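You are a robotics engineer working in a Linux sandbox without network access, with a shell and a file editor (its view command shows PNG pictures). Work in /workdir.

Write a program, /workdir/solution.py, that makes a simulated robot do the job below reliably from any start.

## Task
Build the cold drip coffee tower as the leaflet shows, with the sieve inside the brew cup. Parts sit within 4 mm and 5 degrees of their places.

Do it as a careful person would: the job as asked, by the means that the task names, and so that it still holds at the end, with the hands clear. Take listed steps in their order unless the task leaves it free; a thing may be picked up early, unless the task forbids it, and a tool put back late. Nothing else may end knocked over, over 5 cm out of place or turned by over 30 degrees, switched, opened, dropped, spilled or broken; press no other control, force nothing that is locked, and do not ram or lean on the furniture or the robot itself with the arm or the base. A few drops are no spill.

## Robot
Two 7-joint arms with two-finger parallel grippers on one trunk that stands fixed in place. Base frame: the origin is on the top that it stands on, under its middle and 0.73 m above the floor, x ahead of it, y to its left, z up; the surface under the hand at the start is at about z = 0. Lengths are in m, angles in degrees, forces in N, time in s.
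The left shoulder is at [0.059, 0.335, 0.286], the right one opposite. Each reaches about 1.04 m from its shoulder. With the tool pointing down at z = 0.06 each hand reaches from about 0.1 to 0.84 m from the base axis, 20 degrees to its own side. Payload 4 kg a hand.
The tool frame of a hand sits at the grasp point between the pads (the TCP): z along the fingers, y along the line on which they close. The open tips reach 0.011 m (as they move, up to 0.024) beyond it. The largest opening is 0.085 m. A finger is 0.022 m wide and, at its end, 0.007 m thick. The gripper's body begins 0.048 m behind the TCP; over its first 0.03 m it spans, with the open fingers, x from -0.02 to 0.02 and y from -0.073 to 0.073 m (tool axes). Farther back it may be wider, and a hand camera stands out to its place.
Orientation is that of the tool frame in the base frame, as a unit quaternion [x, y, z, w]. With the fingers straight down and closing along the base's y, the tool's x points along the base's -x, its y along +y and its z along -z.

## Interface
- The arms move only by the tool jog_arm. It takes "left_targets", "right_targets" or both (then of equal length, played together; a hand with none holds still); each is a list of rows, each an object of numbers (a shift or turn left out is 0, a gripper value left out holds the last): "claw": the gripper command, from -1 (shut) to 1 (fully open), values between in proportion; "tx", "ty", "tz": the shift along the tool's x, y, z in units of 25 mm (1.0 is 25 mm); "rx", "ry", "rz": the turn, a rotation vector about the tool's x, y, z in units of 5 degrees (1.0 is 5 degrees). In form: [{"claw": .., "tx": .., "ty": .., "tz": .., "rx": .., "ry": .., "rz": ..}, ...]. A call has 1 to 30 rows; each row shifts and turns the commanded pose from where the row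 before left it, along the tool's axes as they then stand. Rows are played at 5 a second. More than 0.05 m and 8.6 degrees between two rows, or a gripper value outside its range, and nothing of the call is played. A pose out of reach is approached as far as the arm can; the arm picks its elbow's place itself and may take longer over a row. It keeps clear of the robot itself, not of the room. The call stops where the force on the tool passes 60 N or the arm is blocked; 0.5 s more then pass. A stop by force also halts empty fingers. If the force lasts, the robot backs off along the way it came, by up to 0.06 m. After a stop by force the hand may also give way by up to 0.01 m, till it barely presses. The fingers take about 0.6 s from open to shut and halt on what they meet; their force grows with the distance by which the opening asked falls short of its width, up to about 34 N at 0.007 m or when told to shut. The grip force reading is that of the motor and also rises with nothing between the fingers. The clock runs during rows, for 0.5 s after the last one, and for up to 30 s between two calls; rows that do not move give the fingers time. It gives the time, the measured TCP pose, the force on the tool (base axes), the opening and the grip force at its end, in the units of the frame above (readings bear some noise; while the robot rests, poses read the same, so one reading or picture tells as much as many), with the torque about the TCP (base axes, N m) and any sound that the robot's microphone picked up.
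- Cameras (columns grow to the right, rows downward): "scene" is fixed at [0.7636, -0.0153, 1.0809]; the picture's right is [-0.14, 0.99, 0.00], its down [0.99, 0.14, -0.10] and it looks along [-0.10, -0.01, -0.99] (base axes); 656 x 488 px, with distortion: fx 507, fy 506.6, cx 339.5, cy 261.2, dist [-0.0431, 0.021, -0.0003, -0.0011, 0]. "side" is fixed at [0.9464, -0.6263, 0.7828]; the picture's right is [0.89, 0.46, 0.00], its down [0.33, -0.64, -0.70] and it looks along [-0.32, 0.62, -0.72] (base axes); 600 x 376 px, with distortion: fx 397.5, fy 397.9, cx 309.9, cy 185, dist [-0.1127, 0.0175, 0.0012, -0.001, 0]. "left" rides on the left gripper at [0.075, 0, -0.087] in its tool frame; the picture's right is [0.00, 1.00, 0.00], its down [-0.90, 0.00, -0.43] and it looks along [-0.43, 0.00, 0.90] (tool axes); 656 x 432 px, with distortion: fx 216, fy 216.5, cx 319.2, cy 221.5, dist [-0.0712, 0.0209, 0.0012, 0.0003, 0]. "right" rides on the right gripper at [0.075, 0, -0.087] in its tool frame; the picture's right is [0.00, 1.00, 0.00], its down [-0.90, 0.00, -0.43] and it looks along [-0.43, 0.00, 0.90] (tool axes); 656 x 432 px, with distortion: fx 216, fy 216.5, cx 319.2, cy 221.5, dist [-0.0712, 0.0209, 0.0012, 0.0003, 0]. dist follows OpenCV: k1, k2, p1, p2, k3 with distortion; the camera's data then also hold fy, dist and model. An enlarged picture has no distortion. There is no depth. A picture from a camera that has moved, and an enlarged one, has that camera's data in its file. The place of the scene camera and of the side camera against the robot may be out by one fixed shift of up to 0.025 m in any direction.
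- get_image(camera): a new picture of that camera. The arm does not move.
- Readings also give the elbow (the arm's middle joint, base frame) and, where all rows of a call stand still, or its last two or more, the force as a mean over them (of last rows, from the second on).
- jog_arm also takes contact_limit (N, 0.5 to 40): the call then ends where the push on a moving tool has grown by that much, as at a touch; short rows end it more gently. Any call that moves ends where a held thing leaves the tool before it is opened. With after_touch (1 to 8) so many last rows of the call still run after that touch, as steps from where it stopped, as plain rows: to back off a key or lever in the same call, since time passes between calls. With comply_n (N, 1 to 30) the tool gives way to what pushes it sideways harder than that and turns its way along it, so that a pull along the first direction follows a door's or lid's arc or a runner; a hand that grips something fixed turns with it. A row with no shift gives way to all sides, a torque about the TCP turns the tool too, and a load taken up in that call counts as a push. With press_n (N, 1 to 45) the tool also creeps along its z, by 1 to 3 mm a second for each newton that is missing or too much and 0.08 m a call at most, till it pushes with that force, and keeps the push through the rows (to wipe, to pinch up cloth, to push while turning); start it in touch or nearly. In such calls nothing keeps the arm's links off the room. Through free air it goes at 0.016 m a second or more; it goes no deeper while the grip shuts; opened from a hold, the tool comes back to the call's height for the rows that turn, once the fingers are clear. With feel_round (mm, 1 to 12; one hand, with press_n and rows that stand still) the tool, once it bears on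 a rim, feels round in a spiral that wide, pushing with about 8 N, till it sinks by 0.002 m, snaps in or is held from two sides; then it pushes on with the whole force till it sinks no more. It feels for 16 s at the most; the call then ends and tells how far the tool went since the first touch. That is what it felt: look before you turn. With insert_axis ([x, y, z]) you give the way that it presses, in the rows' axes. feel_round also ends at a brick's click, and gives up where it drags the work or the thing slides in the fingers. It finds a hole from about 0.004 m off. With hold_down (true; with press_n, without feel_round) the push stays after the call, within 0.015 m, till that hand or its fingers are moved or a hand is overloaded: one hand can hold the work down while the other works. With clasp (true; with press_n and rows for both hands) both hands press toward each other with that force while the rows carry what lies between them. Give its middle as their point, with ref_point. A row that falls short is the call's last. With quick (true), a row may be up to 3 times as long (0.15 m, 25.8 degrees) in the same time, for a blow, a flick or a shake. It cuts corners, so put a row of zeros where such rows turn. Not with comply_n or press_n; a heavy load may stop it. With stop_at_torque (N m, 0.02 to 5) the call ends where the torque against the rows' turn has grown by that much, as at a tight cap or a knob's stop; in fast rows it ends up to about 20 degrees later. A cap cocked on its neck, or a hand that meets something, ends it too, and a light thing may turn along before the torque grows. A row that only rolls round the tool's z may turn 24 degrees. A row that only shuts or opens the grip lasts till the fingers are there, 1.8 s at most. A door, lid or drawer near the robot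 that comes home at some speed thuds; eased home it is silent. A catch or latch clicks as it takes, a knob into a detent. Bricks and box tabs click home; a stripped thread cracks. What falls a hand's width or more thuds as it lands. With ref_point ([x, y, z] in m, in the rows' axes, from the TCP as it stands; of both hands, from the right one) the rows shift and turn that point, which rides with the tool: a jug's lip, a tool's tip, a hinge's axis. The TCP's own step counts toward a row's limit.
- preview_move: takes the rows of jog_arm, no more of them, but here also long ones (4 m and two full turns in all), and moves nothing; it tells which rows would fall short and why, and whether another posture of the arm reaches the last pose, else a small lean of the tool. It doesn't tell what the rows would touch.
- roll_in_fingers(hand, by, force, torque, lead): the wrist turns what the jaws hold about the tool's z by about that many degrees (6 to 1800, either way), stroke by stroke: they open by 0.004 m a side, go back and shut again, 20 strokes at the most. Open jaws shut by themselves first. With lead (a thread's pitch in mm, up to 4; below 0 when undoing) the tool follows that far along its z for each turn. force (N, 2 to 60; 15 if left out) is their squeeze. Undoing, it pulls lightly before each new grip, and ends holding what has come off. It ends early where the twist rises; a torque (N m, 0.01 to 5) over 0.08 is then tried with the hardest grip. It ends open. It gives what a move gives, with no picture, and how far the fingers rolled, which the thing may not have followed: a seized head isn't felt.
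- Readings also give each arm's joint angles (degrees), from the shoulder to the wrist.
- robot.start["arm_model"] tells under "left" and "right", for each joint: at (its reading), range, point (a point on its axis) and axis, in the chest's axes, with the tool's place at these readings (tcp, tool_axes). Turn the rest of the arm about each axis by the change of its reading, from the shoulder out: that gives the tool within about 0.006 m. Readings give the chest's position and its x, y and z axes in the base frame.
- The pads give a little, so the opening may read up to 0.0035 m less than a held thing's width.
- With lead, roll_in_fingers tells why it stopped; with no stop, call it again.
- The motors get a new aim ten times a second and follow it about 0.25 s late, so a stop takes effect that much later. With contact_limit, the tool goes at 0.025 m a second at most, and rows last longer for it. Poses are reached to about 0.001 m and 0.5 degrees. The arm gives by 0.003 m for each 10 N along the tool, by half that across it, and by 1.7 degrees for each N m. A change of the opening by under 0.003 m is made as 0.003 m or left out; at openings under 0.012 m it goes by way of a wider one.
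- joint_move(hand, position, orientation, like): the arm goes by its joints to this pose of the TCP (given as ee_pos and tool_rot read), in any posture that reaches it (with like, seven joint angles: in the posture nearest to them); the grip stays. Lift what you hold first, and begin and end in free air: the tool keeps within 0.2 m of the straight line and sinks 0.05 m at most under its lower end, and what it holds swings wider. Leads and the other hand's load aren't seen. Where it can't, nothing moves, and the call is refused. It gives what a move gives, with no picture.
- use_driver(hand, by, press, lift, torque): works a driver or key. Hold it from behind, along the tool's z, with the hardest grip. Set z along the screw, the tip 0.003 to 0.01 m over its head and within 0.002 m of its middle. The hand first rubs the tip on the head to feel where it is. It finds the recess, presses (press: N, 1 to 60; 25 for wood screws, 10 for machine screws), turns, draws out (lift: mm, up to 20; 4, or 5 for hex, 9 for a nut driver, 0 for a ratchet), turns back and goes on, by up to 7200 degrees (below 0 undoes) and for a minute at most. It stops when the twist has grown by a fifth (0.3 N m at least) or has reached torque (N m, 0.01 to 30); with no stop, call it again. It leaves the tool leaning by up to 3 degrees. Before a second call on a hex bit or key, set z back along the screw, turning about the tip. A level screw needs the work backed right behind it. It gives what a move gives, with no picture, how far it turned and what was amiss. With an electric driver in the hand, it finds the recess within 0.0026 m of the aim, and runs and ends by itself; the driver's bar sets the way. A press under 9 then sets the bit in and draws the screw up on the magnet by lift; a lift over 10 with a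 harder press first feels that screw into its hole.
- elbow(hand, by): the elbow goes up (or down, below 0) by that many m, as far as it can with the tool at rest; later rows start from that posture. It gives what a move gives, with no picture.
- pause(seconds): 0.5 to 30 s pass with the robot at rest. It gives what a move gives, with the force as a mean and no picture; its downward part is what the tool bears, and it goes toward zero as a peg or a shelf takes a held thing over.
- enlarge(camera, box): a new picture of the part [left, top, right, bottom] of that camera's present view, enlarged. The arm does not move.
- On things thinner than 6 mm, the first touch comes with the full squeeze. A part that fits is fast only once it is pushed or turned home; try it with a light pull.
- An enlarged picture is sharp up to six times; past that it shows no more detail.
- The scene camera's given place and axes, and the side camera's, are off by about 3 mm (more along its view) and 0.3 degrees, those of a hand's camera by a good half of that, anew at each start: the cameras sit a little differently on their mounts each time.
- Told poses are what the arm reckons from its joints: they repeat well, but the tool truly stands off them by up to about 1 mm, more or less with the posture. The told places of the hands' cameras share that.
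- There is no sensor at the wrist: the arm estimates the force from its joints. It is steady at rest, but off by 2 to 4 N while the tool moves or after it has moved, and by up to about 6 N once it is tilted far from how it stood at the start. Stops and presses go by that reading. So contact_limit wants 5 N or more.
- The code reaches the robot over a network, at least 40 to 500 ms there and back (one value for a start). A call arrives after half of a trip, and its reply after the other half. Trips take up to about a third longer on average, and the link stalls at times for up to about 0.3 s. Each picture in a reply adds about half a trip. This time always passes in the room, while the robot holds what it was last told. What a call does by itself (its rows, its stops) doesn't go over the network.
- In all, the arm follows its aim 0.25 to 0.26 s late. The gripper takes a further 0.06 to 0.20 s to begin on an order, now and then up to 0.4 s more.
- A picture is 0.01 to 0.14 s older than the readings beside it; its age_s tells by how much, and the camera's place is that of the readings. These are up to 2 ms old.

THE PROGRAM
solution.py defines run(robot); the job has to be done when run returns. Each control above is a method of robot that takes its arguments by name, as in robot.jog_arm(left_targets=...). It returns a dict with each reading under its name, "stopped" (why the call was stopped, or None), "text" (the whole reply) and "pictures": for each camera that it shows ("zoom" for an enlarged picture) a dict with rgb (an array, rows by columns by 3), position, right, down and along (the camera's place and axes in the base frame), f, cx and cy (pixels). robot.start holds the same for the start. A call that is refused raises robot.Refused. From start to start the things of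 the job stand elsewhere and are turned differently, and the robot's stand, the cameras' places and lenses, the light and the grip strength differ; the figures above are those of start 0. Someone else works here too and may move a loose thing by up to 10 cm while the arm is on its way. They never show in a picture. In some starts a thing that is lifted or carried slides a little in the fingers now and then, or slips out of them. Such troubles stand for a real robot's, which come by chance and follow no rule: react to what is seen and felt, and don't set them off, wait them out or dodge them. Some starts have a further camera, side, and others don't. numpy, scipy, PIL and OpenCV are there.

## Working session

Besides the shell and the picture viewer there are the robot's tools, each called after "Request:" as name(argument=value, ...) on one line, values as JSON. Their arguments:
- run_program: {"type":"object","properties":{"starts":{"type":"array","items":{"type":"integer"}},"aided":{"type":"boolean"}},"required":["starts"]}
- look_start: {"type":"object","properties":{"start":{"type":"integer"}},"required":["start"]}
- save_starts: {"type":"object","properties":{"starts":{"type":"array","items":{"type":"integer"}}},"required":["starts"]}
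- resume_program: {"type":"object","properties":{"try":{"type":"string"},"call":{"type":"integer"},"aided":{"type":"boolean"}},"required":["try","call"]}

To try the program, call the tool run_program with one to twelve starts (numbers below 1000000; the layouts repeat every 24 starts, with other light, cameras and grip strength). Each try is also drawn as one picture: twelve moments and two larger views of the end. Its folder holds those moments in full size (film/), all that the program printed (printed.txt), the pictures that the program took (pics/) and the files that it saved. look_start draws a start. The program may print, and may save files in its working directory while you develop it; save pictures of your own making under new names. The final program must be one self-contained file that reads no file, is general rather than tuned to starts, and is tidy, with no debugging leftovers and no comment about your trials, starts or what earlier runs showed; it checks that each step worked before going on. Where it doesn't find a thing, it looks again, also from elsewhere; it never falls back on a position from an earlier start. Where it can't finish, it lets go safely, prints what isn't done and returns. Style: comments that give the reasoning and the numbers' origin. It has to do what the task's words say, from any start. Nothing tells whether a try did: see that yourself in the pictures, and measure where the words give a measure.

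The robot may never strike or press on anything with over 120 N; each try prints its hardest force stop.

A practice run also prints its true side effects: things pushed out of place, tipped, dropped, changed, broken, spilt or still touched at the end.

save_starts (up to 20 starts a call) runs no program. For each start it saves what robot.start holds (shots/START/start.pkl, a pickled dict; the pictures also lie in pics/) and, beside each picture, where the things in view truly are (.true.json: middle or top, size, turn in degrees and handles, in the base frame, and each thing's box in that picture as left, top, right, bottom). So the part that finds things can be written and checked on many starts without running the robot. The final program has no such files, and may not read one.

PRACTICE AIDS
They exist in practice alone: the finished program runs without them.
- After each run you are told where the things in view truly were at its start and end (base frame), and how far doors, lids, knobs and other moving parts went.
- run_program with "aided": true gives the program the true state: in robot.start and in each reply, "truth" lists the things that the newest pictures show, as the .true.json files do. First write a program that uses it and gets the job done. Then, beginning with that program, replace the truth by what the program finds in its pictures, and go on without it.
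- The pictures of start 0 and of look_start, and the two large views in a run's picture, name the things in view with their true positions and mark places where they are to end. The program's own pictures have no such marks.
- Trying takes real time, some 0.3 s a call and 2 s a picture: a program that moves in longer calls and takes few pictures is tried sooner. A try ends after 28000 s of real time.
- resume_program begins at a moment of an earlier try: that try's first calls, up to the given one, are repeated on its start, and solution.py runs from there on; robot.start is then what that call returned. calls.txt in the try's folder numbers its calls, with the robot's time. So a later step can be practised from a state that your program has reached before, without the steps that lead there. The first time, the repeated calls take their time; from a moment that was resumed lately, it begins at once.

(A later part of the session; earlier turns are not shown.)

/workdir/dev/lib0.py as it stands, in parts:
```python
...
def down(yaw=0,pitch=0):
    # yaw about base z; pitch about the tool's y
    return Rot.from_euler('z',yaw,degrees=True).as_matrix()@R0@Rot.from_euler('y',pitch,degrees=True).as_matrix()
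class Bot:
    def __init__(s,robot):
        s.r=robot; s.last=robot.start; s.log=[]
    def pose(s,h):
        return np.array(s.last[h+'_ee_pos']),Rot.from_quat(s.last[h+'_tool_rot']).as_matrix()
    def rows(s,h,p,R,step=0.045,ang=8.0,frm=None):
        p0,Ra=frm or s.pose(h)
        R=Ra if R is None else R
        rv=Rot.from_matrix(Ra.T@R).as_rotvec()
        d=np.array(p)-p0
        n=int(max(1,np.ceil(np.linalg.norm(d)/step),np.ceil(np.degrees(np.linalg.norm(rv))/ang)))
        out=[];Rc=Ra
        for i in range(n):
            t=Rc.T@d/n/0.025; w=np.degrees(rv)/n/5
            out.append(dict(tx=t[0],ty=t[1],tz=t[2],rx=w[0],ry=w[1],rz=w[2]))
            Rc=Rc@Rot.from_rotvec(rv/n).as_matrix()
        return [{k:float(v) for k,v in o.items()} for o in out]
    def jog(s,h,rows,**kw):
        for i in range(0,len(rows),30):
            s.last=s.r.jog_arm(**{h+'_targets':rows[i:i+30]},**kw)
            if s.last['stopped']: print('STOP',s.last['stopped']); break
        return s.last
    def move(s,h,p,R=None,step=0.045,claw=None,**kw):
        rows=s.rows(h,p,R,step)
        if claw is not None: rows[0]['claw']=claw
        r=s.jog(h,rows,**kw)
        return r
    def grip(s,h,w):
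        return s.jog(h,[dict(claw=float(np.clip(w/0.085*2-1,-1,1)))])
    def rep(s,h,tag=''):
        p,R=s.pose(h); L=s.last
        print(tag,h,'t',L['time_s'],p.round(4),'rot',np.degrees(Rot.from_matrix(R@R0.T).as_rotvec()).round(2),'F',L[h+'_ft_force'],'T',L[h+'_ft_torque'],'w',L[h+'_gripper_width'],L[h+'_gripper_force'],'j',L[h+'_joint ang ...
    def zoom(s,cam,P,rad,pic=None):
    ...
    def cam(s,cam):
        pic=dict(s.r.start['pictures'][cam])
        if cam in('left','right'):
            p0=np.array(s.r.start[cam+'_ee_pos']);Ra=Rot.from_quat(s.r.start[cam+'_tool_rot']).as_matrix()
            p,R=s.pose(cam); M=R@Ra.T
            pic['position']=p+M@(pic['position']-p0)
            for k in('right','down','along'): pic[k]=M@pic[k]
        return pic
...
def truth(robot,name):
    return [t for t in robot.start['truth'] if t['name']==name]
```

```bash
cd /workdir; cat > mont.py <<'EOF'
import sys,glob
from PIL import Image,ImageDraw
out,cols=sys.argv[1],int(sys.argv[2]); fs=sys.argv[3:]
ims=[Image.open(f).convert('RGB') for f in fs]
w=max(i.width for i in ims);h=max(i.height for i in ims)
W=Image.new('RGB',(w*cols,h*((len(ims)+cols-1)//cols)))
for k,(i,f) in enumerate(zip(ims,fs)):
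    W.paste(i,(w*(k%cols),h*(k//cols))); ImageDraw.Draw(W).text((w*(k%cols)+3,h*(k//cols)+3),f.split('/')[-1],fill=(255,255,0))
if W.width>2000: W=W.resize((2000,int(W.height*2000/W.width)),Image.LANCZOS)
W.save(out)
EOF
ls runs/004_start2/pics | tr '\n' ' '; cat runs/004_start2/calls.txt | cut -c1-200| head -8; python3 mont.py pics/m.png 3 $(ls runs/004_start2/pics/*zoom.png | head -6);  python3 mont.py pics/m2.png 3 $(ls runs/004_start2/pics/*zoom.png | tail -9)
```

```text
000_left.json 000_left.png 000_right.json 000_right.png 000_scene.json 000_scene.png 000_side.json 000_side.png 005_zoom.json 005_zoom.png 006_zoom.json 006_zoom.png 007_zoom.json 007_zoom.png 008_zoom.json 008_zoom.png 009_zoom.json 009_zoom.png 010_zoom.json 010_zoom.png 011_zoom.json 011_zoom.png 012_zoom.json 012_zoom.png 013_zoom.json 013_zoom.png 014_zoom.json 014_zoom.png 015_zoom.json 015_zoom.png 016_zoom.json 016_zoom.png 017_zoom.json 017_zoom.png 018_zoom.json 018_zoom.png 019_zoom.json 019_zoom.png 020_scene.json 020_scene.png 1 2.7 s jog_arm
2 4.3 s jog_arm
3 7.2 s jog_arm
4 7.4 s enlarge
5 7.5 s enlarge
6 7.7 s enlarge
7 7.8 s enlarge
8 8.0 s enlarge
```

View /workdir/pics/m.png

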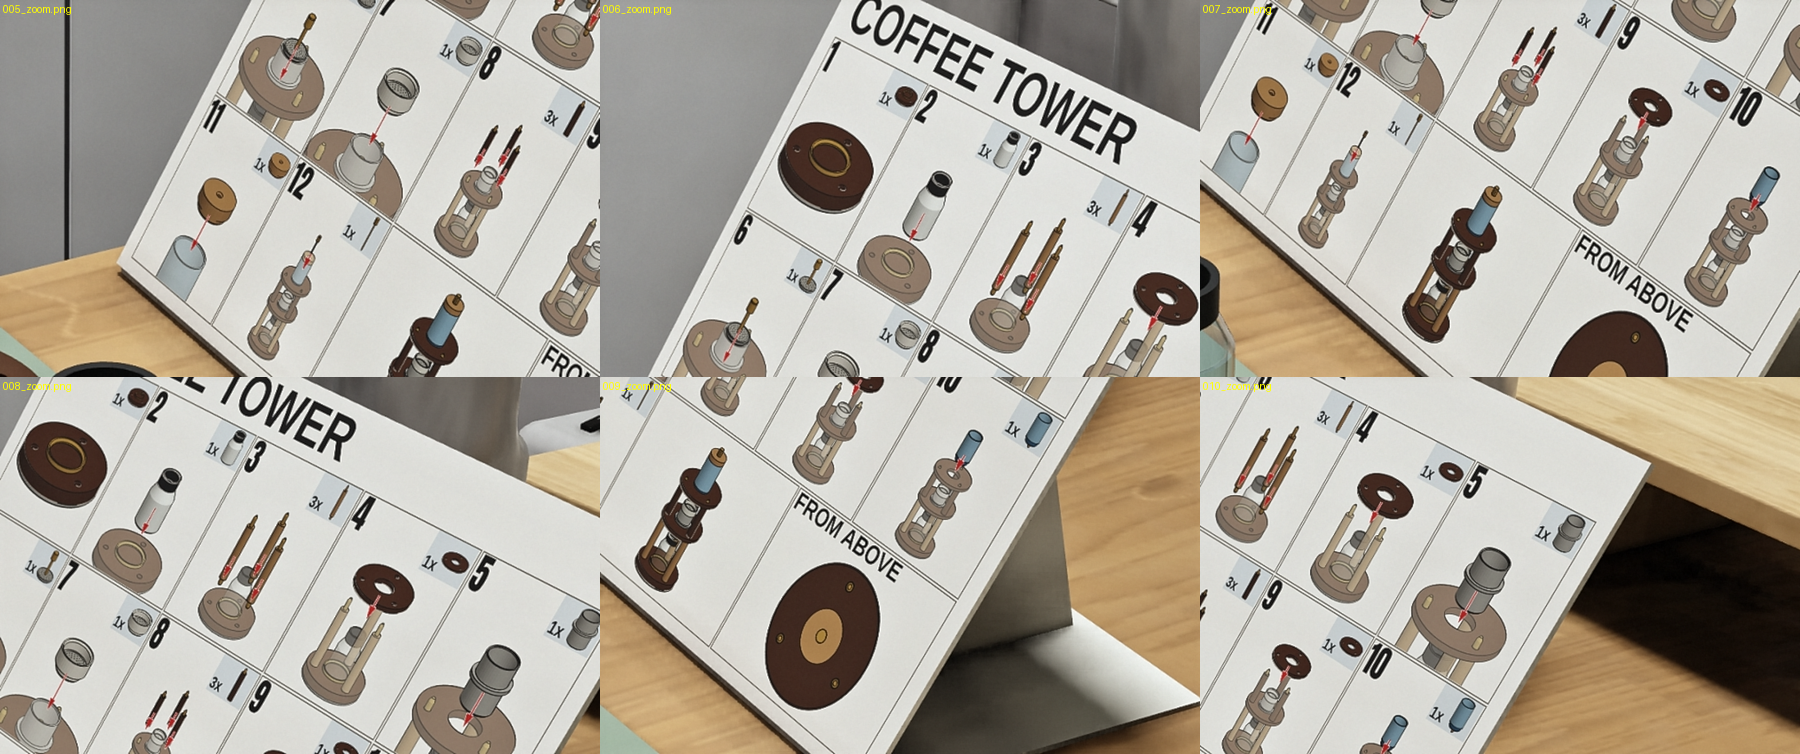

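View /workdir/pics/m2.png

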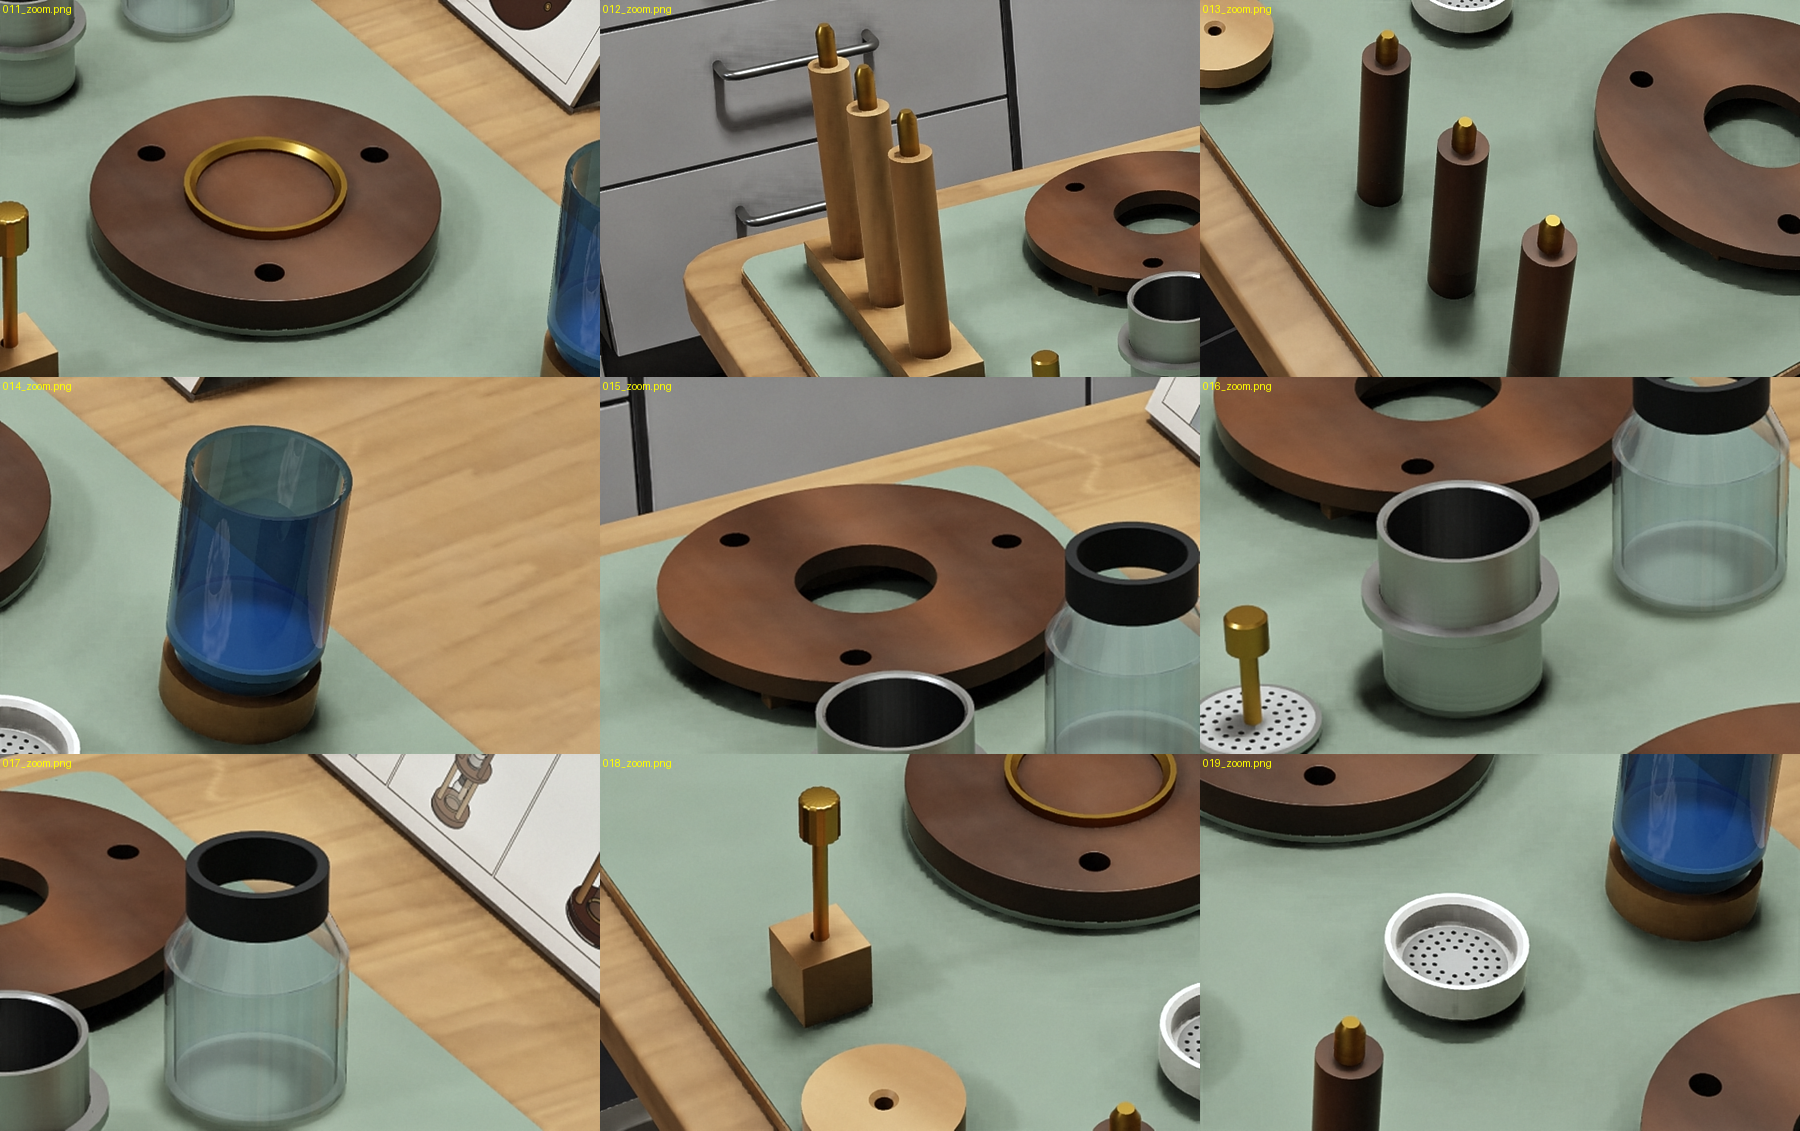

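```bash
cd /workdir; python3 - <<'EOF'
s=open('dev/lib0.py').read()
s=s.replace("s.r=robot; s.last=robot.start; s.log=[]","s.r=robot; s.last=robot.start; s.log=[]; s.cmd={h:s.pose(h) for h in('left','right')}")
s=s.replace("p0,Ra=frm or s.pose(h)","p0,Ra=frm or s.cmd[h]")
s=s.replace("""        r=s.jog(h,rows,**kw)
        return r""","""        r=s.jog(h,rows+[{}]*(0 if kw else 2),**kw)
        s.cmd[h]=s.pose(h) if r['stopped'] else (np.array(p,float),s.cmd[h][1] if R is None else R)
        return r""")
s+='''
def tip(w): return 0.011+np.sqrt(0.0575**2-(w/2-0.0055)**2)-0.044
CAM=np.array([0.075,0,-0.087])
def look_pose(c,target):
    # tool pose that puts the camera at c, looking at target, camera above the fingers
    a=np.array(target,float)-c; a/=np.linalg.norm(a)
    r=np.cross(a,[0,0,1.]); r/=np.linalg.norm(r); d=np.cross(a,r)
    C=np.array([[0,1,0],[-0.9026,0,-0.4305],[-0.4305,0,0.9026]]).T
    R=np.stack([r,d,a],1)@C.T
    R=Rot.from_matrix(R).as_matrix()
    return c-R@CAM,R
'''
open('dev/lib0.py','w').write(s)
EOF
cat > dev/e2.py <<'EOF'
def run(robot):
    b=Bot(robot); out={}
    T=lambda n,i=0: np.array(sorted(truth(robot,n),key=lambda t:t['centre'][1])[i]['centre'])
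    plan={'right':[('carafe',T('small carafe'),0.045,0.074,-90,0.07),('long',T('long post',2),0.022,0.11,-90,0.05),('ring',T('wooden ring')+[0,0.0,0],0.052,0.013,0,0.07),('cup',T('steel brew cup'),0.05,0.05,0,0.07),('sieve',T('coffee sieve'),0.013,0.041,0,0.03)],
      'left':[('dish',T('white drip dish'),0.054,0.019,0,0.07),('short',T('short post'),0.022,0.064,-90,0.05),('res',T('blue water reservoir'),0.06,0.09,0,0.08),('lid',T('reservoir lid'),0.06,0.019,-90,0.075),('rod',T('brass valve rod'),0.016,0.091,-90,0.04)]}
    for h,o,sg in(('right','left',1),('left','right',-1)):
        b.move(h,[0.55,-sg*0.3,0.4],down(0)); b.move(o,[0.55,sg*0.3,0.4],down(0))
        p,R=look_pose(np.array([0.56,sg*0.19,0.40]),[0.56,-sg*0.1,0.40])
        print(robot.joint_move(hand=o,position=list(p),orientation=list(Rot.from_matrix(R).as_quat()))['text'][:0])
        b.last=robot.pause(seconds=1); b.cmd[o]=b.pose(o); b.rep(o,'viewer')
        for name,c,w,tz,yaw,ow in plan[h]:
            xy=c[:2].copy()
            if name=='ring': xy=xy+[0,-0.052]
            z=tz+tip(w)
            b.move(h,[xy[0],xy[1],0.25],down(yaw),claw=ow/0.085*2-1); b.rep(h,name+' above')
            b.move(h,[xy[0],xy[1],z+0.09]); 
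            out[name+'_top']=b.zoom(h,c,0.05 if name!='ring' else 0.085)
            b.move(h,[xy[0],xy[1],z],step=0.02); b.rep(h,name+' down')
            b.grip(h,0); b.rep(h,name+' gripped')
            b.move(h,[xy[0],xy[1],0.25],step=0.02)
            out[name+'_held']=robot.get_image(camera=h)['pictures'][h]
            zc=0.40+(z-c[2])
            b.move(h,[0.56,-sg*0.06,zc],down(-90 if name!='ring' else 0)); b.rep(h,name+' shown')
            out[name+'_pose']=b.pose(h); out[name+'_z']=z
            out[name+'_side']=b.zoom(o,[0.56,-sg*0.06,0.40],{'long':0.085,'short':0.06,'res':0.06,'rod':0.06,'ring':0.06}.get(name,0.045))
            b.move(h,[0.56,-sg*0.06,zc+0.12])
            out[name+'_pose2']=b.pose(h)
            out[name+'_under']=b.zoom(o,[0.56,-sg*0.06,0.52-(c[2]-0.008)*0.8],0.045)
            if name=='long':
                out['grip_a']=b.zoom(o,[0.56,-sg*0.06,zc+0.12+0.03],0.1)
            b.move(h,[xy[0],xy[1],0.25],down(yaw))
            b.move(h,[xy[0],xy[1],z+0.03]);b.move(h,[xy[0],xy[1],z+0.0005],step=0.005); b.rep(h,name+' back')
            b.grip(h,ow); b.move(h,[xy[0],xy[1],0.25])
        b.last=robot.joint_move(hand=o,position=[0.55,sg*0.3,0.4],orientation=[0,1,0,0],like=robot.start[o+'_joint angles']); b.last=robot.pause(seconds=1); b.cmd[o]=b.pose(o)
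    pickle.dump(out,open('meas.pkl','wb'))
EOF
cat dev/lib0.py dev/e2.py > solution.py
```

```text
(no output)
```

Request:
run_program(starts=[2], aided=true)

```text
start 2: the program crashed; ended at 4 s after 3 calls; force stops 0; side effects: none; picture: runs/005_start2/film.png
truly, at the start (base frame, m): long post middle [0.695, -0.275, 0.085], turned 90.0 degrees; short post middle [0.695, 0.225, 0.058], turned 90.0 degrees; long post middle [0.695, -0.335, 0.085], turned 90.0 degrees; short post middle [0.695, 0.285, 0.058], turned 90.0 degrees; long post middle [0.695, -0.395, 0.085], turned 90.0 degrees; short post middle [0.695, 0.345, 0.058], turned 90.0 degrees; wooden ring middle [0.525, -0.345, 0.023], turned 90.0 degrees; wooden ring middle [0.525, 0.295, 0.023], turned 90.0 degrees; small carafe middle [0.488, -0.211, 0.049], turned -97.0 degrees; steel brew cup middle [0.59, -0.19, 0.038], turned 90.0 degrees; coffee sieve middle [0.663, -0.195, 0.03], turned 110.0 degrees; white drip dish middle [0.59, 0.14, 0.019], turned 90.0 degrees; blue water reservoir middle [0.48, 0.14, 0.061], turned 90.0 degrees; reservoir lid middle [0.721, 0.108, 0.018], turned 110.0 degrees; brass valve rod middle [0.704, 0.026, 0.057], turned 90.0 degrees; coffee tower leaflet middle [0.253, -0.243, 0.133], turned 87.0 degrees
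truly, at the end (base frame, m): long post middle [0.695, -0.275, 0.085], turned 90.0 degrees; short post middle [0.695, 0.225, 0.058], turned 90.0 degrees; long post middle [0.695, -0.335, 0.085], turned 90.0 degrees; short post middle [0.695, 0.285, 0.058], turned 90.0 degrees; long post middle [0.695, -0.395, 0.085], turned 90.0 degrees; short post middle [0.695, 0.345, 0.058], turned 90.0 degrees; wooden ring middle [0.525, -0.345, 0.023], turned 90.0 degrees; wooden ring middle [0.525, 0.295, 0.023], turned 90.0 degrees; small carafe middle [0.488, -0.211, 0.049], turned -97.0 degrees; steel brew cup middle [0.59, -0.19, 0.038], turned 90.0 degrees; coffee sieve middle [0.663, -0.195, 0.03], turned 110.0 degrees; white drip dish middle [0.59, 0.14, 0.019], turned 90.0 degrees; blue water reservoir middle [0.48, 0.14, 0.061], turned 90.0 degrees; reservoir lid middle [0.721, 0.108, 0.018], turned 110.0 degrees; brass valve rod middle [0.704, 0.026, 0.057], turned 90.0 degrees; coffee tower leaflet middle [0.253, -0.243, 0.133], turned 87.0 degrees
Traceback (most recent call last):
  File "solution.py", line 85, in run
    print(robot.joint_move(hand=o,position=list(p),orientation=list(Rot.from_matrix(R).as_quat()))['text'][:0])
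          ~~~~~~~~~~~~~~~~^^^^^^^^^^^^^^^^^^^^^^^^^^^^^^^^^^^^^^^^^^^^^^^^^^^^^^^^^^^^^^^^^^^^^^^^
Refused: it found no way there; nothing moved
```

```bash
cd /workdir; python3 - <<'EOF'
s=open('dev/e2.py').read()
a=s.index("        p,R=look_pose"); b=s.index("        for name,c,w")
s=s[:a]+"""        yw=-90 if o=='left' else -270
        b.move(o,[0.55,sg*0.3,0.4],down(yw/2)); b.move(o,[0.55,sg*0.3,0.4],down(yw))
        R=down(yw,-64.5); p=np.array([0.56,sg*0.16,0.40])-R@CAM
        b.move(o,p,R); b.rep(o,'viewer'); print(b.cam(o)['position'],b.cam(o)['along'],p)
"""+s[b:]
a=s.index("        b.last=robot.joint_move"); b=s.index("    pickle.dump")
s=s[:a]+"""        b.move(o,[0.55,sg*0.3,0.4],down(yw));b.move(o,[0.55,sg*0.3,0.4],down(yw/2));b.move(o,[0.55,sg*0.3,0.4],down(0))
"""+s[b:]
open('dev/e2.py','w').write(s)
EOF
cat dev/lib0.py dev/e2.py > solution.py; python3 -c "
exec(open('dev/lib0.py').read())
print(down(-90,-64.5).round(2))"
```

```text
[[-0.    1.    0.  ]
 [ 0.43  0.   -0.9 ]
 [-0.9   0.   -0.43]]
```

Request:
run_program(starts=[2], aided=true)

```text
start 2: the program crashed; ended at 24 s after 14 calls; force stops 0; side effects: tower carafe is still touched; picture: runs/006_start2/film.png
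truly, at the start (base frame, m): long post middle [0.695, -0.275, 0.085], turned 90.0 degrees; short post middle [0.695, 0.225, 0.058], turned 90.0 degrees; long post middle [0.695, -0.335, 0.085], turned 90.0 degrees; short post middle [0.695, 0.285, 0.058], turned 90.0 degrees; long post middle [0.695, -0.395, 0.085], turned 90.0 degrees; short post middle [0.695, 0.345, 0.058], turned 90.0 degrees; wooden ring middle [0.525, -0.345, 0.023], turned 90.0 degrees; wooden ring middle [0.525, 0.295, 0.023], turned 90.0 degrees; small carafe middle [0.488, -0.211, 0.049], turned -97.0 degrees; steel brew cup middle [0.59, -0.19, 0.038], turned 90.0 degrees; coffee sieve middle [0.663, -0.195, 0.03], turned 110.0 degrees; white drip dish middle [0.59, 0.14, 0.019], turned 90.0 degrees; blue water reservoir middle [0.48, 0.14, 0.061], turned 90.0 degrees; reservoir lid middle [0.721, 0.108, 0.018], turned 110.0 degrees; brass valve rod middle [0.704, 0.026, 0.057], turned 90.0 degrees; coffee tower leaflet middle [0.253, -0.243, 0.133], turned 87.0 degrees
truly, at the end (base frame, m): long post middle [0.695, -0.275, 0.085], turned 90.0 degrees; short post middle [0.695, 0.225, 0.058], turned 90.0 degrees; long post middle [0.695, -0.335, 0.085], turned 90.0 degrees; short post middle [0.695, 0.285, 0.058], turned 90.0 degrees; long post middle [0.695, -0.395, 0.085], turned 90.0 degrees; short post middle [0.695, 0.345, 0.058], turned 90.0 degrees; wooden ring middle [0.525, -0.345, 0.023], turned 90.0 degrees; wooden ring middle [0.525, 0.295, 0.023], turned 90.0 degrees; small carafe middle [0.555, -0.07, 0.388], turned -97.0 degrees; steel brew cup middle [0.59, -0.19, 0.038], turned 90.0 degrees; coffee sieve middle [0.663, -0.195, 0.03], turned 110.0 degrees;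 white drip dish middle [0.59, 0.14, 0.019], turned 90.0 degrees; blue water reservoir middle [0.48, 0.14, 0.061], turned 90.0 degrees; reservoir lid middle [0.721, 0.108, 0.018], turned 110.0 degrees; brass valve rod middle [0.704, 0.026, 0.057], turned 90.0 degrees; tower base middle [0.55, -0.025, 0.021], turned 90.0 degrees
viewer left t 9.5 [0.755  0.1569 0.4311] rot [-20.76 -62.41 -32.92] F [0.6, 0.2, -0.1] T [-0.14, 0.28, 0.1] w 0.0851 0.0 j [-35.8, 67.7, -108.8, 83.5, 90.9, 48.6, 156.9]
[0.66577407 0.22367995 0.40043011] [ 0.79884257 -0.60146957  0.00402295] [0.56       0.04918675 0.43023943]
carafe above right t 12.9 [ 0.4875 -0.211   0.2503] rot [  0.13  -0.13 -89.84] F [-0.2, -1.7, -0.2] T [0.31, -0.15, -0.17] w 0.0703 0.1 j [-15.8, 28.6, -48.0, 89.8, 22.1, 71.4, 54.3]
carafe down right t 16.4 [ 0.4881 -0.211   0.0958] rot [  0.13  -0.13 -89.84] F [-0.2, -1.2, 2.5] T [0.06, -0.14, -0.01] w 0.07 0.1 j [-10.5, 40.4, -40.0, 103.2, 33.6, 48.9, 44.5]
carafe gripped right t 18.1 [ 0.488  -0.2111  0.0959] rot [  0.13  -0.13 -89.84] F [0.2, -1.2, 1.6] T [0.02, -0.13, -0.02] w 0.0456 41.5 j [-10.6, 40.4, -40.0, 103.1, 33.6, 49.0, 44.5]
carafe shown right t 23.6 [ 0.5551 -0.0701  0.4347] rot [  0.13  -0.13 -89.84] F [-0.1, -0.4, -1.1] T [0.05, -0.19, -0.14] w 0.0456 41.3 j [22.7, 43.2, -26.7, 20.5, 20.4, 117.9, 57.2]
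Traceback (most recent call last):
  File "solution.py", line 102, in run
    out[name+'_side']=b.zoom(o,[0.56,-sg*0.06,0.40],{'long':0.085,'short':0.06,'res':0.06,'rod':0.06,'ring':0.06}.get(name,0.045))
                      ~~~~~~^^^^^^^^^^^^^^^^^^^^^^^^^^^^^^^^^^^^^^^^^^^^^^^^^^^^^^^^^^^^^^^^^^^^^^^^^^^^^^^^^^^^^^^^^^^^^^^^^^^^^^
  File "solution.py", line 47, in zoom
    rr=s.r.enlarge(camera=cam,box=box)
Refused: -1724 is not a number from 0 to 656
```

```bash
cd /workdir; python3 - <<'EOF'
s=open('dev/e2.py').read()
s=s.replace("yw=-90 if o=='left' else -270","yw=270 if o=='left' else -270")
s=s.replace("[0.56,sg*0.16,0.40]","[0.52,sg*0.06,0.27]").replace("0.56,-sg*0.06","0.52,-sg*0.16").replace("zc=0.40+","zc=0.27+").replace(",0.40],{",",0.27],{").replace("0.52-(c[2]","0.37-(c[2]").replace("zc+0.12","zc+0.10")
s=s.replace("down(yaw)","down(yaw*sg)").replace("down(-90 if","down(-90*sg if")
s=s.replace("0.3,0.4]","0.3,0.35]")
open('dev/e2.py','w').write(s)
s=open('dev/lib0.py').read()
s=s.replace("            if s.last['stopped']:","            if len(s.last['text'].split('time_s')[0])>2: print('TEXT',s.last['text'].split('time_s')[0])\n            if s.last['stopped']:")
open('dev/lib0.py','w').write(s)
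EOF
cat dev/lib0.py dev/e2.py > solution.py
```

```text
(no output)
```

Request:
run_program(starts=[2], aided=true)

```text
start 2: the program ran to its end; ended at 300 s after 177 calls; force stops 0; side effects: none; picture: runs/007_start2/film.png
truly, at the start (base frame, m): long post middle [0.695, -0.275, 0.085], turned 90.0 degrees; short post middle [0.695, 0.225, 0.058], turned 90.0 degrees; long post middle [0.695, -0.335, 0.085], turned 90.0 degrees; short post middle [0.695, 0.285, 0.058], turned 90.0 degrees; long post middle [0.695, -0.395, 0.085], turned 90.0 degrees; short post middle [0.695, 0.345, 0.058], turned 90.0 degrees; wooden ring middle [0.525, -0.345, 0.023], turned 90.0 degrees; wooden ring middle [0.525, 0.295, 0.023], turned 90.0 degrees; small carafe middle [0.488, -0.211, 0.049], turned -97.0 degrees; steel brew cup middle [0.59, -0.19, 0.038], turned 90.0 degrees; coffee sieve middle [0.663, -0.195, 0.03], turned 110.0 degrees; white drip dish middle [0.59, 0.14, 0.019], turned 90.0 degrees; blue water reservoir middle [0.48, 0.14, 0.061], turned 90.0 degrees; reservoir lid middle [0.721, 0.108, 0.018], turned 110.0 degrees; brass valve rod middle [0.704, 0.026, 0.057], turned 90.0 degrees; coffee tower leaflet middle [0.253, -0.243, 0.133], turned 87.0 degrees
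truly, at the end (base frame, m): long post middle [0.693, -0.263, 0.085], turned 90.0 degrees; short post middle [0.696, 0.237, 0.058], turned 90.0 degrees; long post middle [0.692, -0.323, 0.085], turned 90.0 degrees; short post middle [0.697, 0.297, 0.058], turned 90.0 degrees; long post middle [0.692, -0.383, 0.085], turned 90.0 degrees; short post middle [0.697, 0.357, 0.058], turned 90.0 degrees; wooden ring middle [0.521, -0.089, 0.031], turned 56.0 degrees; wooden ring middle [0.527, 0.308, 0.023], turned 90.0 degrees; small carafe middle [0.486, -0.197, 0.049], turned -98.0 degrees; steel brew cup middle [0.591, -0.167, 0.038], turned 90.0 degrees; coffee sieve middle [0.661, -0.182, 0.03], turned 109.0 degrees; white drip dish middle [0.592, 0.167, 0.019], turned 94.0 degrees; blue water reservoir middle [0.479, 0.149, 0.061], turned 94.0 degrees; reservoir lid middle [0.718, 0.12, 0.018], turned 109.0 degrees; brass valve rod middle [0.705, 0.039, 0.057], turned 91.0 degrees; green counter mat middle [0.584, -0.012, 0.019], turned 90.0 degrees
.4, 14.2] T [0.31, 0.29, 0.03] w 0.0812 0.1 j [2.8, 38.0, -33.6, 98.3, 26.9, 51.9, 132.2]
res gripped left t 222.0 [0.4818 0.1436 0.1162] rot [ 1.15 -0.34  0.23] F [-1.4, 7.9, 15.5] T [0.41, 0.04, -0.13] w 0.0759 26.8 j [3.0, 38.0, -33.4, 98.3, 26.9, 52.1, 131.9]
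STOP stopped in row 3 (left hand): the held thing left the tool; the commanded pose is now the measured one
res shown left t 226.4 [0.5201 0.1602 0.3181] rot [-0.13  0.38 90.16] F [1.1, -0.7, -1.1] T [0.06, 0.16, -0.22] w 0.0 32.4 j [9.7, 26.4, -17.0, 71.4, 7.1, 83.3, 64.0]
res back left t 235.4 [0.48   0.1395 0.1091] rot [0.   0.11 0.23] F [-1.2, -1.6, -0.8] T [0.14, -0.09, -0.09] w 0.0 32.7 j [4.2, 38.0, -30.9, 98.9, 24.3, 50.0, 134.1]
lid above left t 242.2 [0.7068 0.1099 0.2498] rot [-0.25  0.   84.89] F [-1.4, -0.7, -0.2] T [-0.05, -0.29, -0.09] w 0.0753 0.1 j [18.5, 67.4, -11.8, 2.2, 11.5, 110.2, 76.2]
lid down left t 246.3 [0.7091 0.1091 0.0402] rot [-0.63 -0.5  84.89] F [1.0, -0.6, 3.3] T [-0.09, 0.07, -0.14] w 0.0756 1.8 j [16.7, 66.7, -6.6, 42.9, 6.6, 70.0, 73.6]
lid gripped left t 247.9 [0.7073 0.108  0.0507] rot [-0.5  -0.13 85.06] F [-8.3, 1.2, 17.1] T [0.15, 0.16, -0.04] w 0.0 32.1 j [16.7, 66.0, -6.8, 42.4, 6.4, 71.4, 73.6]
STOP stopped in row 3 (left hand): the held thing left the tool; the commanded pose is now the measured one
lid shown left t 251.4 [0.5197 0.1604 0.2906] rot [ 0.   -0.13 89.84] F [-0.4, -0.6, 0.2] T [0.07, 0.12, -0.1] w 0.0 31.7 j [14.4, 26.1, -9.3, 76.0, 4.3, 78.1, 66.4]
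lid back left t 260.0 [0.7026 0.113  0.0511] rot [-0.13 -0.25 90.16] F [0.0, 0.1, 0.2] T [-0.14, 0.18, -0.09] w 0.0 31.6 j [16.3, 65.1, -7.3, 44.5, 7.3, 70.4, 67.9]
rod above left t 266.7 [0.6939 0.0829 0.2613] rot [-0.51 -0.25 90.16] F [-1.0, 0.8, -2.1] T [0.09, -0.23, -0.09] w 0.04 0.1 j [21.0, 66.8, -14.2, 1.6, 14.0, 111.1, 68.4]
rod down left t 270.4 [0.6949 0.0823 0.127 ] rot [-0.64 -0.38 90.16] F [-0.7, 0.4, -0.3] T [-0.13, 0.06, -0.1] w 0.04 0.0 j [17.0, 62.0, -14.8, 38.3, 13.4, 80.2, 63.5]
rod gripped left t 271.6 [0.6949 0.0823 0.1269] rot [-0.64 -0.38 90.16] F [-0.6, 0.2, -0.3] T [-0.09, 0.07, -0.11] w 0.0 31.3 j [17.0, 62.0, -14.8, 38.3, 13.4, 80.2, 63.5]
rod shown left t 277.0 [0.5088 0.2171 0.3375] rot [-0.64 -0.38 90.16] F [-0.3, -0.1, -1.5] T [0.15, 0.07, 0.0] w 0.0 32.4 j [1.8, 21.7, -18.7, 75.1, 6.9, 83.6, 69.9]
rod back left t 285.6 [0.6948 0.0824 0.127 ] rot [-0.64 -0.25 90.16] F [-0.6, -0.8, 0.0] T [-0.08, 0.07, 0.05] w 0.0 31.8 j [17.1, 61.9, -14.6, 38.3, 13.1, 80.2, 63.6]
```

```bash
cd /workdir; cut -c1-210 runs/007_start2/printed.txt | head -48; ls runs/007_start2
```

```text
viewer left t 15.1 [ 0.5202 -0.0502  0.3004] rot [-50.25 -50.11 -79.23] F [1.3, -1.1, -0.4] T [-0.22, 0.04, 0.19] w 0.0851 0.0 j [10.0, 33.5, -3.3, 96.9, -75.8, 63.3, -55.9]
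[0.51947895 0.06133614 0.27005794] [ 0.00223648 -0.99996253  0.00110048] [ 0.52       -0.05081325  0.30023943]
carafe above right t 18.5 [ 0.4877 -0.2108  0.2502] rot [ -0.13   0.   -89.92] F [-0.5, -1.9, 0.4] T [0.4, -0.23, -0.13] w 0.07 0.1 j [-15.6, 28.9, -47.9, 89.5, 22.2, 71.7, 54.3]
carafe down right t 22.0 [ 0.4878 -0.211   0.0969] rot [ -0.13   0.   -89.84] F [-0.1, -0.1, -2.7] T [0.06, -0.12, -0.15] w 0.0703 0.0 j [-10.5, 40.4, -40.1, 102.9, 33.4, 49.4, 44.7]
carafe gripped right t 23.7 [ 0.4881 -0.2111  0.0971] rot [ -0.25   0.13 -89.84] F [1.1, -0.3, 2.0] T [0.05, 0.23, -0.08] w 0.0456 41.9 j [-10.6, 40.5, -40.2, 102.6, 33.3, 49.6, 44.9]
carafe shown right t 28.1 [ 0.5198 -0.1599  0.3182] rot [ -0.13   0.   -89.84] F [-1.6, 0.6, -0.3] T [-0.11, -0.25, -0.12] w 0.0456 41.4 j [-5.2, 31.8, -46.2, 70.8, 22.4, 86.4, 52.3]
carafe back right t 35.5 [ 0.4877 -0.2106  0.0977] rot [ -0.13   0.   -89.84] F [0.3, 0.0, 0.1] T [0.08, -0.02, 0.13] w 0.0456 41.5 j [-9.8, 40.0, -39.0, 102.8, 32.4, 49.2, 45.6]
long above right t 40.5 [ 0.695  -0.275   0.2509] rot [  0.13   0.13 -89.92] F [0.3, 0.1, -3.3] T [-0.08, 0.05, -0.16] w 0.0504 0.1 j [-6.1, 54.4, -39.6, 37.9, 31.2, 94.2, 73.1]
long down right t 43.8 [ 0.6948 -0.2749  0.1348] rot [  0.13   0.13 -89.92] F [0.1, -0.5, 0.2] T [0.04, -0.05, -0.07] w 0.0504 0.1 j [-9.4, 58.6, -39.3, 53.1, 33.5, 77.5, 68.3]
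long gripped right t 45.0 [ 0.6948 -0.2748  0.135 ] rot [  0.13   0.13 -89.92] F [0.1, -0.5, 0.3] T [0.04, -0.04, -0.08] w 0.0221 42.0 j [-9.4, 58.6, -39.2, 53.0, 33.5, 77.6, 68.3]
long shown right t 49.3 [ 0.5196 -0.1595  0.32  ] rot [  0.13   0.13 -89.92] F [-1.7, -1.9, -3.1] T [0.37, -0.3, -0.18] w 0.0221 41.2 j [-5.2, 31.6, -46.0, 70.7, 22.1, 86.4, 52.5]
long back right t 57.1 [ 0.6949 -0.2752  0.1354] rot [  0.13   0.13 -89.92] F [0.8, -0.6, -2.2] T [0.01, 0.0, -0.06] w 0.0221 42.0 j [-9.5, 58.7, -39.6, 52.9, 33.8, 77.7, 68.3]
ring above right t 63.3 [ 0.5248 -0.3971  0.2503] rot [-0.11  0.11 -0.11] F [1.4, 0.7, -2.6] T [-0.01, 0.19, -0.19] w 0.0703 0.1 j [-45.6, 41.6, -69.6, 84.1, 39.1, 81.3, 154.8]
ring down right t 67.1 [ 0.5254 -0.397   0.0341] rot [-0.11  0.11 -0.11] F [-2.5, -1.9, 0.2] T [0.27, -0.36, -0.03] w 0.0703 0.1 j [-39.8, 56.8, -54.2, 99.8, 56.1, 55.0, 141.9]
ring gripped right t 68.8 [ 0.5254 -0.397   0.0343] rot [-0.11  0.11 -0.11] F [-2.2, -2.1, 0.4] T [0.35, -0.53, 0.02] w 0.0532 42.2 j [-39.7, 56.8, -54.2, 99.8, 56.1, 55.0, 141.8]
ring shown right t 74.3 [ 0.5206 -0.1604  0.2816] rot [0.11 0.23 0.34] F [-1.1, -1.1, -4.4] T [0.11, -0.22, -0.19] w 0.0532 41.6 j [-13.1, 40.0, -64.6, 75.7, 35.4, 85.6, 131.9]
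STOP stopped in row 4 (right hand): the held thing left the tool; the commanded pose is now the measured one
ring back right t 82.5 [ 0.5257 -0.3968  0.0356] rot [0.11 0.23 0.11] F [-0.9, 0.9, 2.9] T [-0.02, -0.13, 0.11] w 0.0 30.5 j [-39.4, 56.3, -53.3, 99.6, 54.9, 54.5, 143.1]
cup above right t 87.9 [ 0.5907 -0.1899  0.2497] rot [0.11 0.   0.11] F [-0.5, -1.0, 0.5] T [0.11, -0.25, -0.18] w 0.0703 0.0 j [-11.6, 47.1, -59.6, 66.4, 39.1, 86.1, 139.4]
cup down right t 91.9 [ 0.5922 -0.1768  0.0835] rot [ 2.06 -0.57  0.46] F [-0.2, 11.6, 18.1] T [0.88, -0.03, -0.17] w 0.0753 12.9 j [-11.9, 57.7, -54.2, 81.0, 47.5, 64.2, 131.6]
cup gripped right t 93.5 [ 0.5906 -0.1906  0.0714] rot [0.   0.23 0.  ] F [-0.4, -1.8, 1.6] T [-0.05, -0.09, -0.08] w 0.0053 39.5 j [-11.6, 58.4, -52.8, 81.0, 48.4, 64.9, 131.3]
cup shown right t 99.9 [ 0.5201 -0.1604  0.3025] rot [  0.13   0.13 -89.6 ] F [-0.7, 0.0, -2.9] T [0.16, -0.16, -0.04] w 0.0053 39.7 j [-4.0, 31.2, -42.4, 73.4, 20.5, 83.0, 53.8]
cup back right t 109.1 [ 0.5907 -0.1904  0.0715] rot [-0.11  0.11 -0.23] F [0.6, -0.8, -0.3] T [0.04, -0.01, 0.11] w 0.0053 39.2 j [-11.2, 58.0, -52.0, 81.1, 47.9, 64.5, 131.2]
sieve above right t 113.5 [ 0.6634 -0.1952  0.2493] rot [-0.11  0.11  0.23] F [-0.8, -1.9, -1.8] T [0.11, -0.16, -0.04] w 0.03 0.0 j [-4.2, 54.9, -55.2, 45.3, 42.4, 94.3, 148.6]
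sieve down right t 117.2 [ 0.6638 -0.1916  0.0737] rot [ 0.57 -0.23  0.34] F [-4.0, 1.4, 11.8] T [0.5, -0.3, 0.08] w 0.0311 2.9 j [-7.8, 64.4, -51.8, 62.8, 47.6, 72.2, 141.2]
sieve gripped right t 118.4 [ 0.6646 -0.1885  0.0757] rot [ 0.92 -0.57  0.23] F [-1.2, 6.0, 14.1] T [0.33, 0.22, -0.22] w 0.0 31.9 j [-7.8, 64.2, -51.9, 63.0, 47.5, 71.7, 140.8]
STOP stopped in row 3 (right hand): the held thing left the tool; the commanded pose is now the measured one
sieve shown right t 122.8 [ 0.5197 -0.1601  0.3059] rot [ -0.25   0.13 -89.84] F [1.4, 0.6, -1.9] T [0.1, 0.22, -0.16] w 0.0 32.5 j [-2.5, 30.5, -39.7, 72.8, 19.1, 83.4, 54.7]
sieve back right t 132.0 [ 0.6641 -0.1957  0.0696] rot [ 0.11 -0.11 -0.11] F [-2.2, -2.2, 6.5] T [0.06, -0.24, 0.07] w 0.0 32.2 j [-7.5, 64.1, -49.9, 63.0, 46.5, 71.4, 141.4]
viewer right t 162.0 [0.5203 0.0504 0.3004] rot [ 50.2  -49.93  79.28] F [-1.3, -4.1, 0.5] T [0.1, -0.35, -0.23] w 0.03 0.0 j [-6.3, 37.0, -29.1, 96.1, -64.0, 50.6, -61.7]
[ 0.52193585 -0.05953994  0.27131764] [ 0.00167666  0.99999839 -0.00106764] [0.52       0.05081325 0.30023943]
dish above left t 164.0 [0.5899 0.1406 0.2504] rot [0.11 0.   0.11] F [0.6, -0.3, -2.0] T [0.01, 0.29, 0.0] w 0.0703 0.0 j [3.4, 41.5, -34.6, 63.0, 22.4, 81.7, 145.8]
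dish down left t 167.7 [0.5907 0.1418 0.0442] rot [ 0.69 -0.11  0.23] F [-0.7, 3.4, 7.5] T [0.19, 0.35, -0.07] w 0.0711 4.3 j [5.1, 53.9, -27.9, 79.1, 28.7, 54.3, 139.6]
dish gripped left t 169.3 [0.5915 0.1405 0.043 ] rot [-0.11 -0.23  0.23] F [1.4, 1.3, 5.4] T [-0.06, 0.27, -0.01] w 0.0059 40.9 j [4.5, 54.0, -28.3, 79.3, 28.5, 53.6, 140.0]
STOP stopped in row 12 (left hand): the held thing left the tool; the commanded pose is now the measured one
dish shown left t 175.6 [0.52   0.1592 0.2907] rot [ 0.    0.   89.92] F [1.7, 1.1, 0.3] T [-0.15, 0.27, -0.13] w 0.0 33.6 j [10.4, 26.8, -15.9, 75.6, 7.2, 78.5, 64.0]
dish back left t 185.1 [0.5905 0.1313 0.0491] rot [-0.8  -0.34 -0.34] F [-2.1, -9.1, 12.3] T [-0.06, 0.19, 0.09] w 0.0 33.3 j [4.4, 53.8, -29.8, 79.1, 28.8, 54.0, 139.6]
short above left t 192.3 [0.6944 0.2251 0.2495] rot [ 0.13  0.13 89.84] F [0.1, 0.0, -0.8] T [0.09, 0.15, -0.05] w 0.0504 0.2 j [5.2, 52.3, -14.5, 36.0, 11.4, 92.6, 76.5]
short down left t 195.9 [0.6947 0.2248 0.0878] rot [ 0.13  0.13 89.84] F [-1.6, -1.3, -1.4] T [0.19, -0.11, -0.08] w 0.0504 0.1 j [3.8, 57.9, -13.9, 54.8, 12.6, 68.6, 74.2]
short gripped left t 197.1 [0.6949 0.2247 0.088 ] rot [ 0.    0.   89.84] F [-1.3, -1.2, -1.3] T [0.18, -0.11, -0.09] w 0.0213 41.6 j [3.8, 57.8, -13.9, 54.8, 12.6, 68.6, 74.2]
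short shown left t 202.0 [0.5198 0.1597 0.3   ] rot [ 0.13  0.13 89.84] F [1.5, 0.5, 0.8] T [0.07, 0.37, -0.07] w 0.0213 42.0 j [9.1, 26.8, -18.2, 74.3, 8.1, 80.2, 63.3]
short back left t 209.8 [0.6952 0.2245 0.0888] rot [ 0.13  0.13 89.84] F [0.3, -0.8, -0.8] T [0.27, 0.16, 0.07] w 0.0213 42.0 j [3.7, 57.9, -14.2, 54.5, 12.8, 68.9, 74.1]
res above left t 216.2 [0.4861 0.1454 0.2508] rot [-0.23  0.46  1.95] F [11.1, 5.2, -2.2] T [-0.05, 0.55, 0.78] w 0.0801 0.1 j [-2.1, 29.5, -39.8, 85.3, 18.8, 72.5, 138.3]
res down left t 220.3 [0.4824 0.1426 0.1171] rot [ 0.92 -0.46  0.  ] F [0.5, 6.4, 14.2] T [0.31, 0.29, 0.03] w 0.0812 0.1 j [2.8, 38.0, -33.6, 98.3, 26.9, 51.9, 132.2]
res gripped left t 222.0 [0.4818 0.1436 0.1162] rot [ 1.15 -0.34  0.23] F [-1.4, 7.9, 15.5] T [0.41, 0.04, -0.13] w 0.0759 26.8 j [3.0, 38.0, -33.4, 98.3, 26.9, 52.1, 131.9]
STOP stopped in row 3 (left hand): the held thing left the tool; the commanded pose is now the measured one
res shown left t 226.4 [0.5201 0.1602 0.3181] rot [-0.13  0.38 90.16] F [1.1, -0.7, -1.1] T [0.06, 0.16, -0.22] w 0.0 32.4 j [9.7, 26.4, -17.0, 71.4, 7.1, 83.3, 64.0]
res back left t 235.4 [0.48   0.1395 0.1091] rot [0.   0.11 0.23] F [-1.2, -1.6, -0.8] T [0.14, -0.09, -0.09] w 0.0 32.7 j [4.2, 38.0, -30.9, 98.9, 24.3, 50.0, 134.1]
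calls.txt
film
film.png
meas.pkl
pics
printed.txt
solution.py
```

View /workdir/runs/007_start2/film.png

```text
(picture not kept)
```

```bash
cd /workdir; cat > showpk.py <<'EOF'
import sys,pickle
from PIL import Image,ImageDraw
d=pickle.load(open(sys.argv[1],'rb')); cols=int(sys.argv[2]); ks=sys.argv[3:]
ims=[Image.fromarray(d[k]['rgb']) for k in ks]
w=max(i.width for i in ims);h=max(i.height for i in ims)
W=Image.new('RGB',(w*cols,h*((len(ims)+cols-1)//cols)))
for k,(i,f) in enumerate(zip(ims,ks)):
    W.paste(i,(w*(k%cols),h*(k//cols))); ImageDraw.Draw(W).text((w*(k%cols)+3,h*(k//cols)+3),f,fill=(255,255,0))
if W.width>2000: W=W.resize((2000,int(W.height*2000/W.width)),Image.LANCZOS)
W.save('pics/m.png')
EOF
python3 showpk.py runs/007_start2/meas.pkl 3 carafe_side carafe_under long_side long_under grip_a ring_side ring_under short_side short_under
```

```text
(no output)
```

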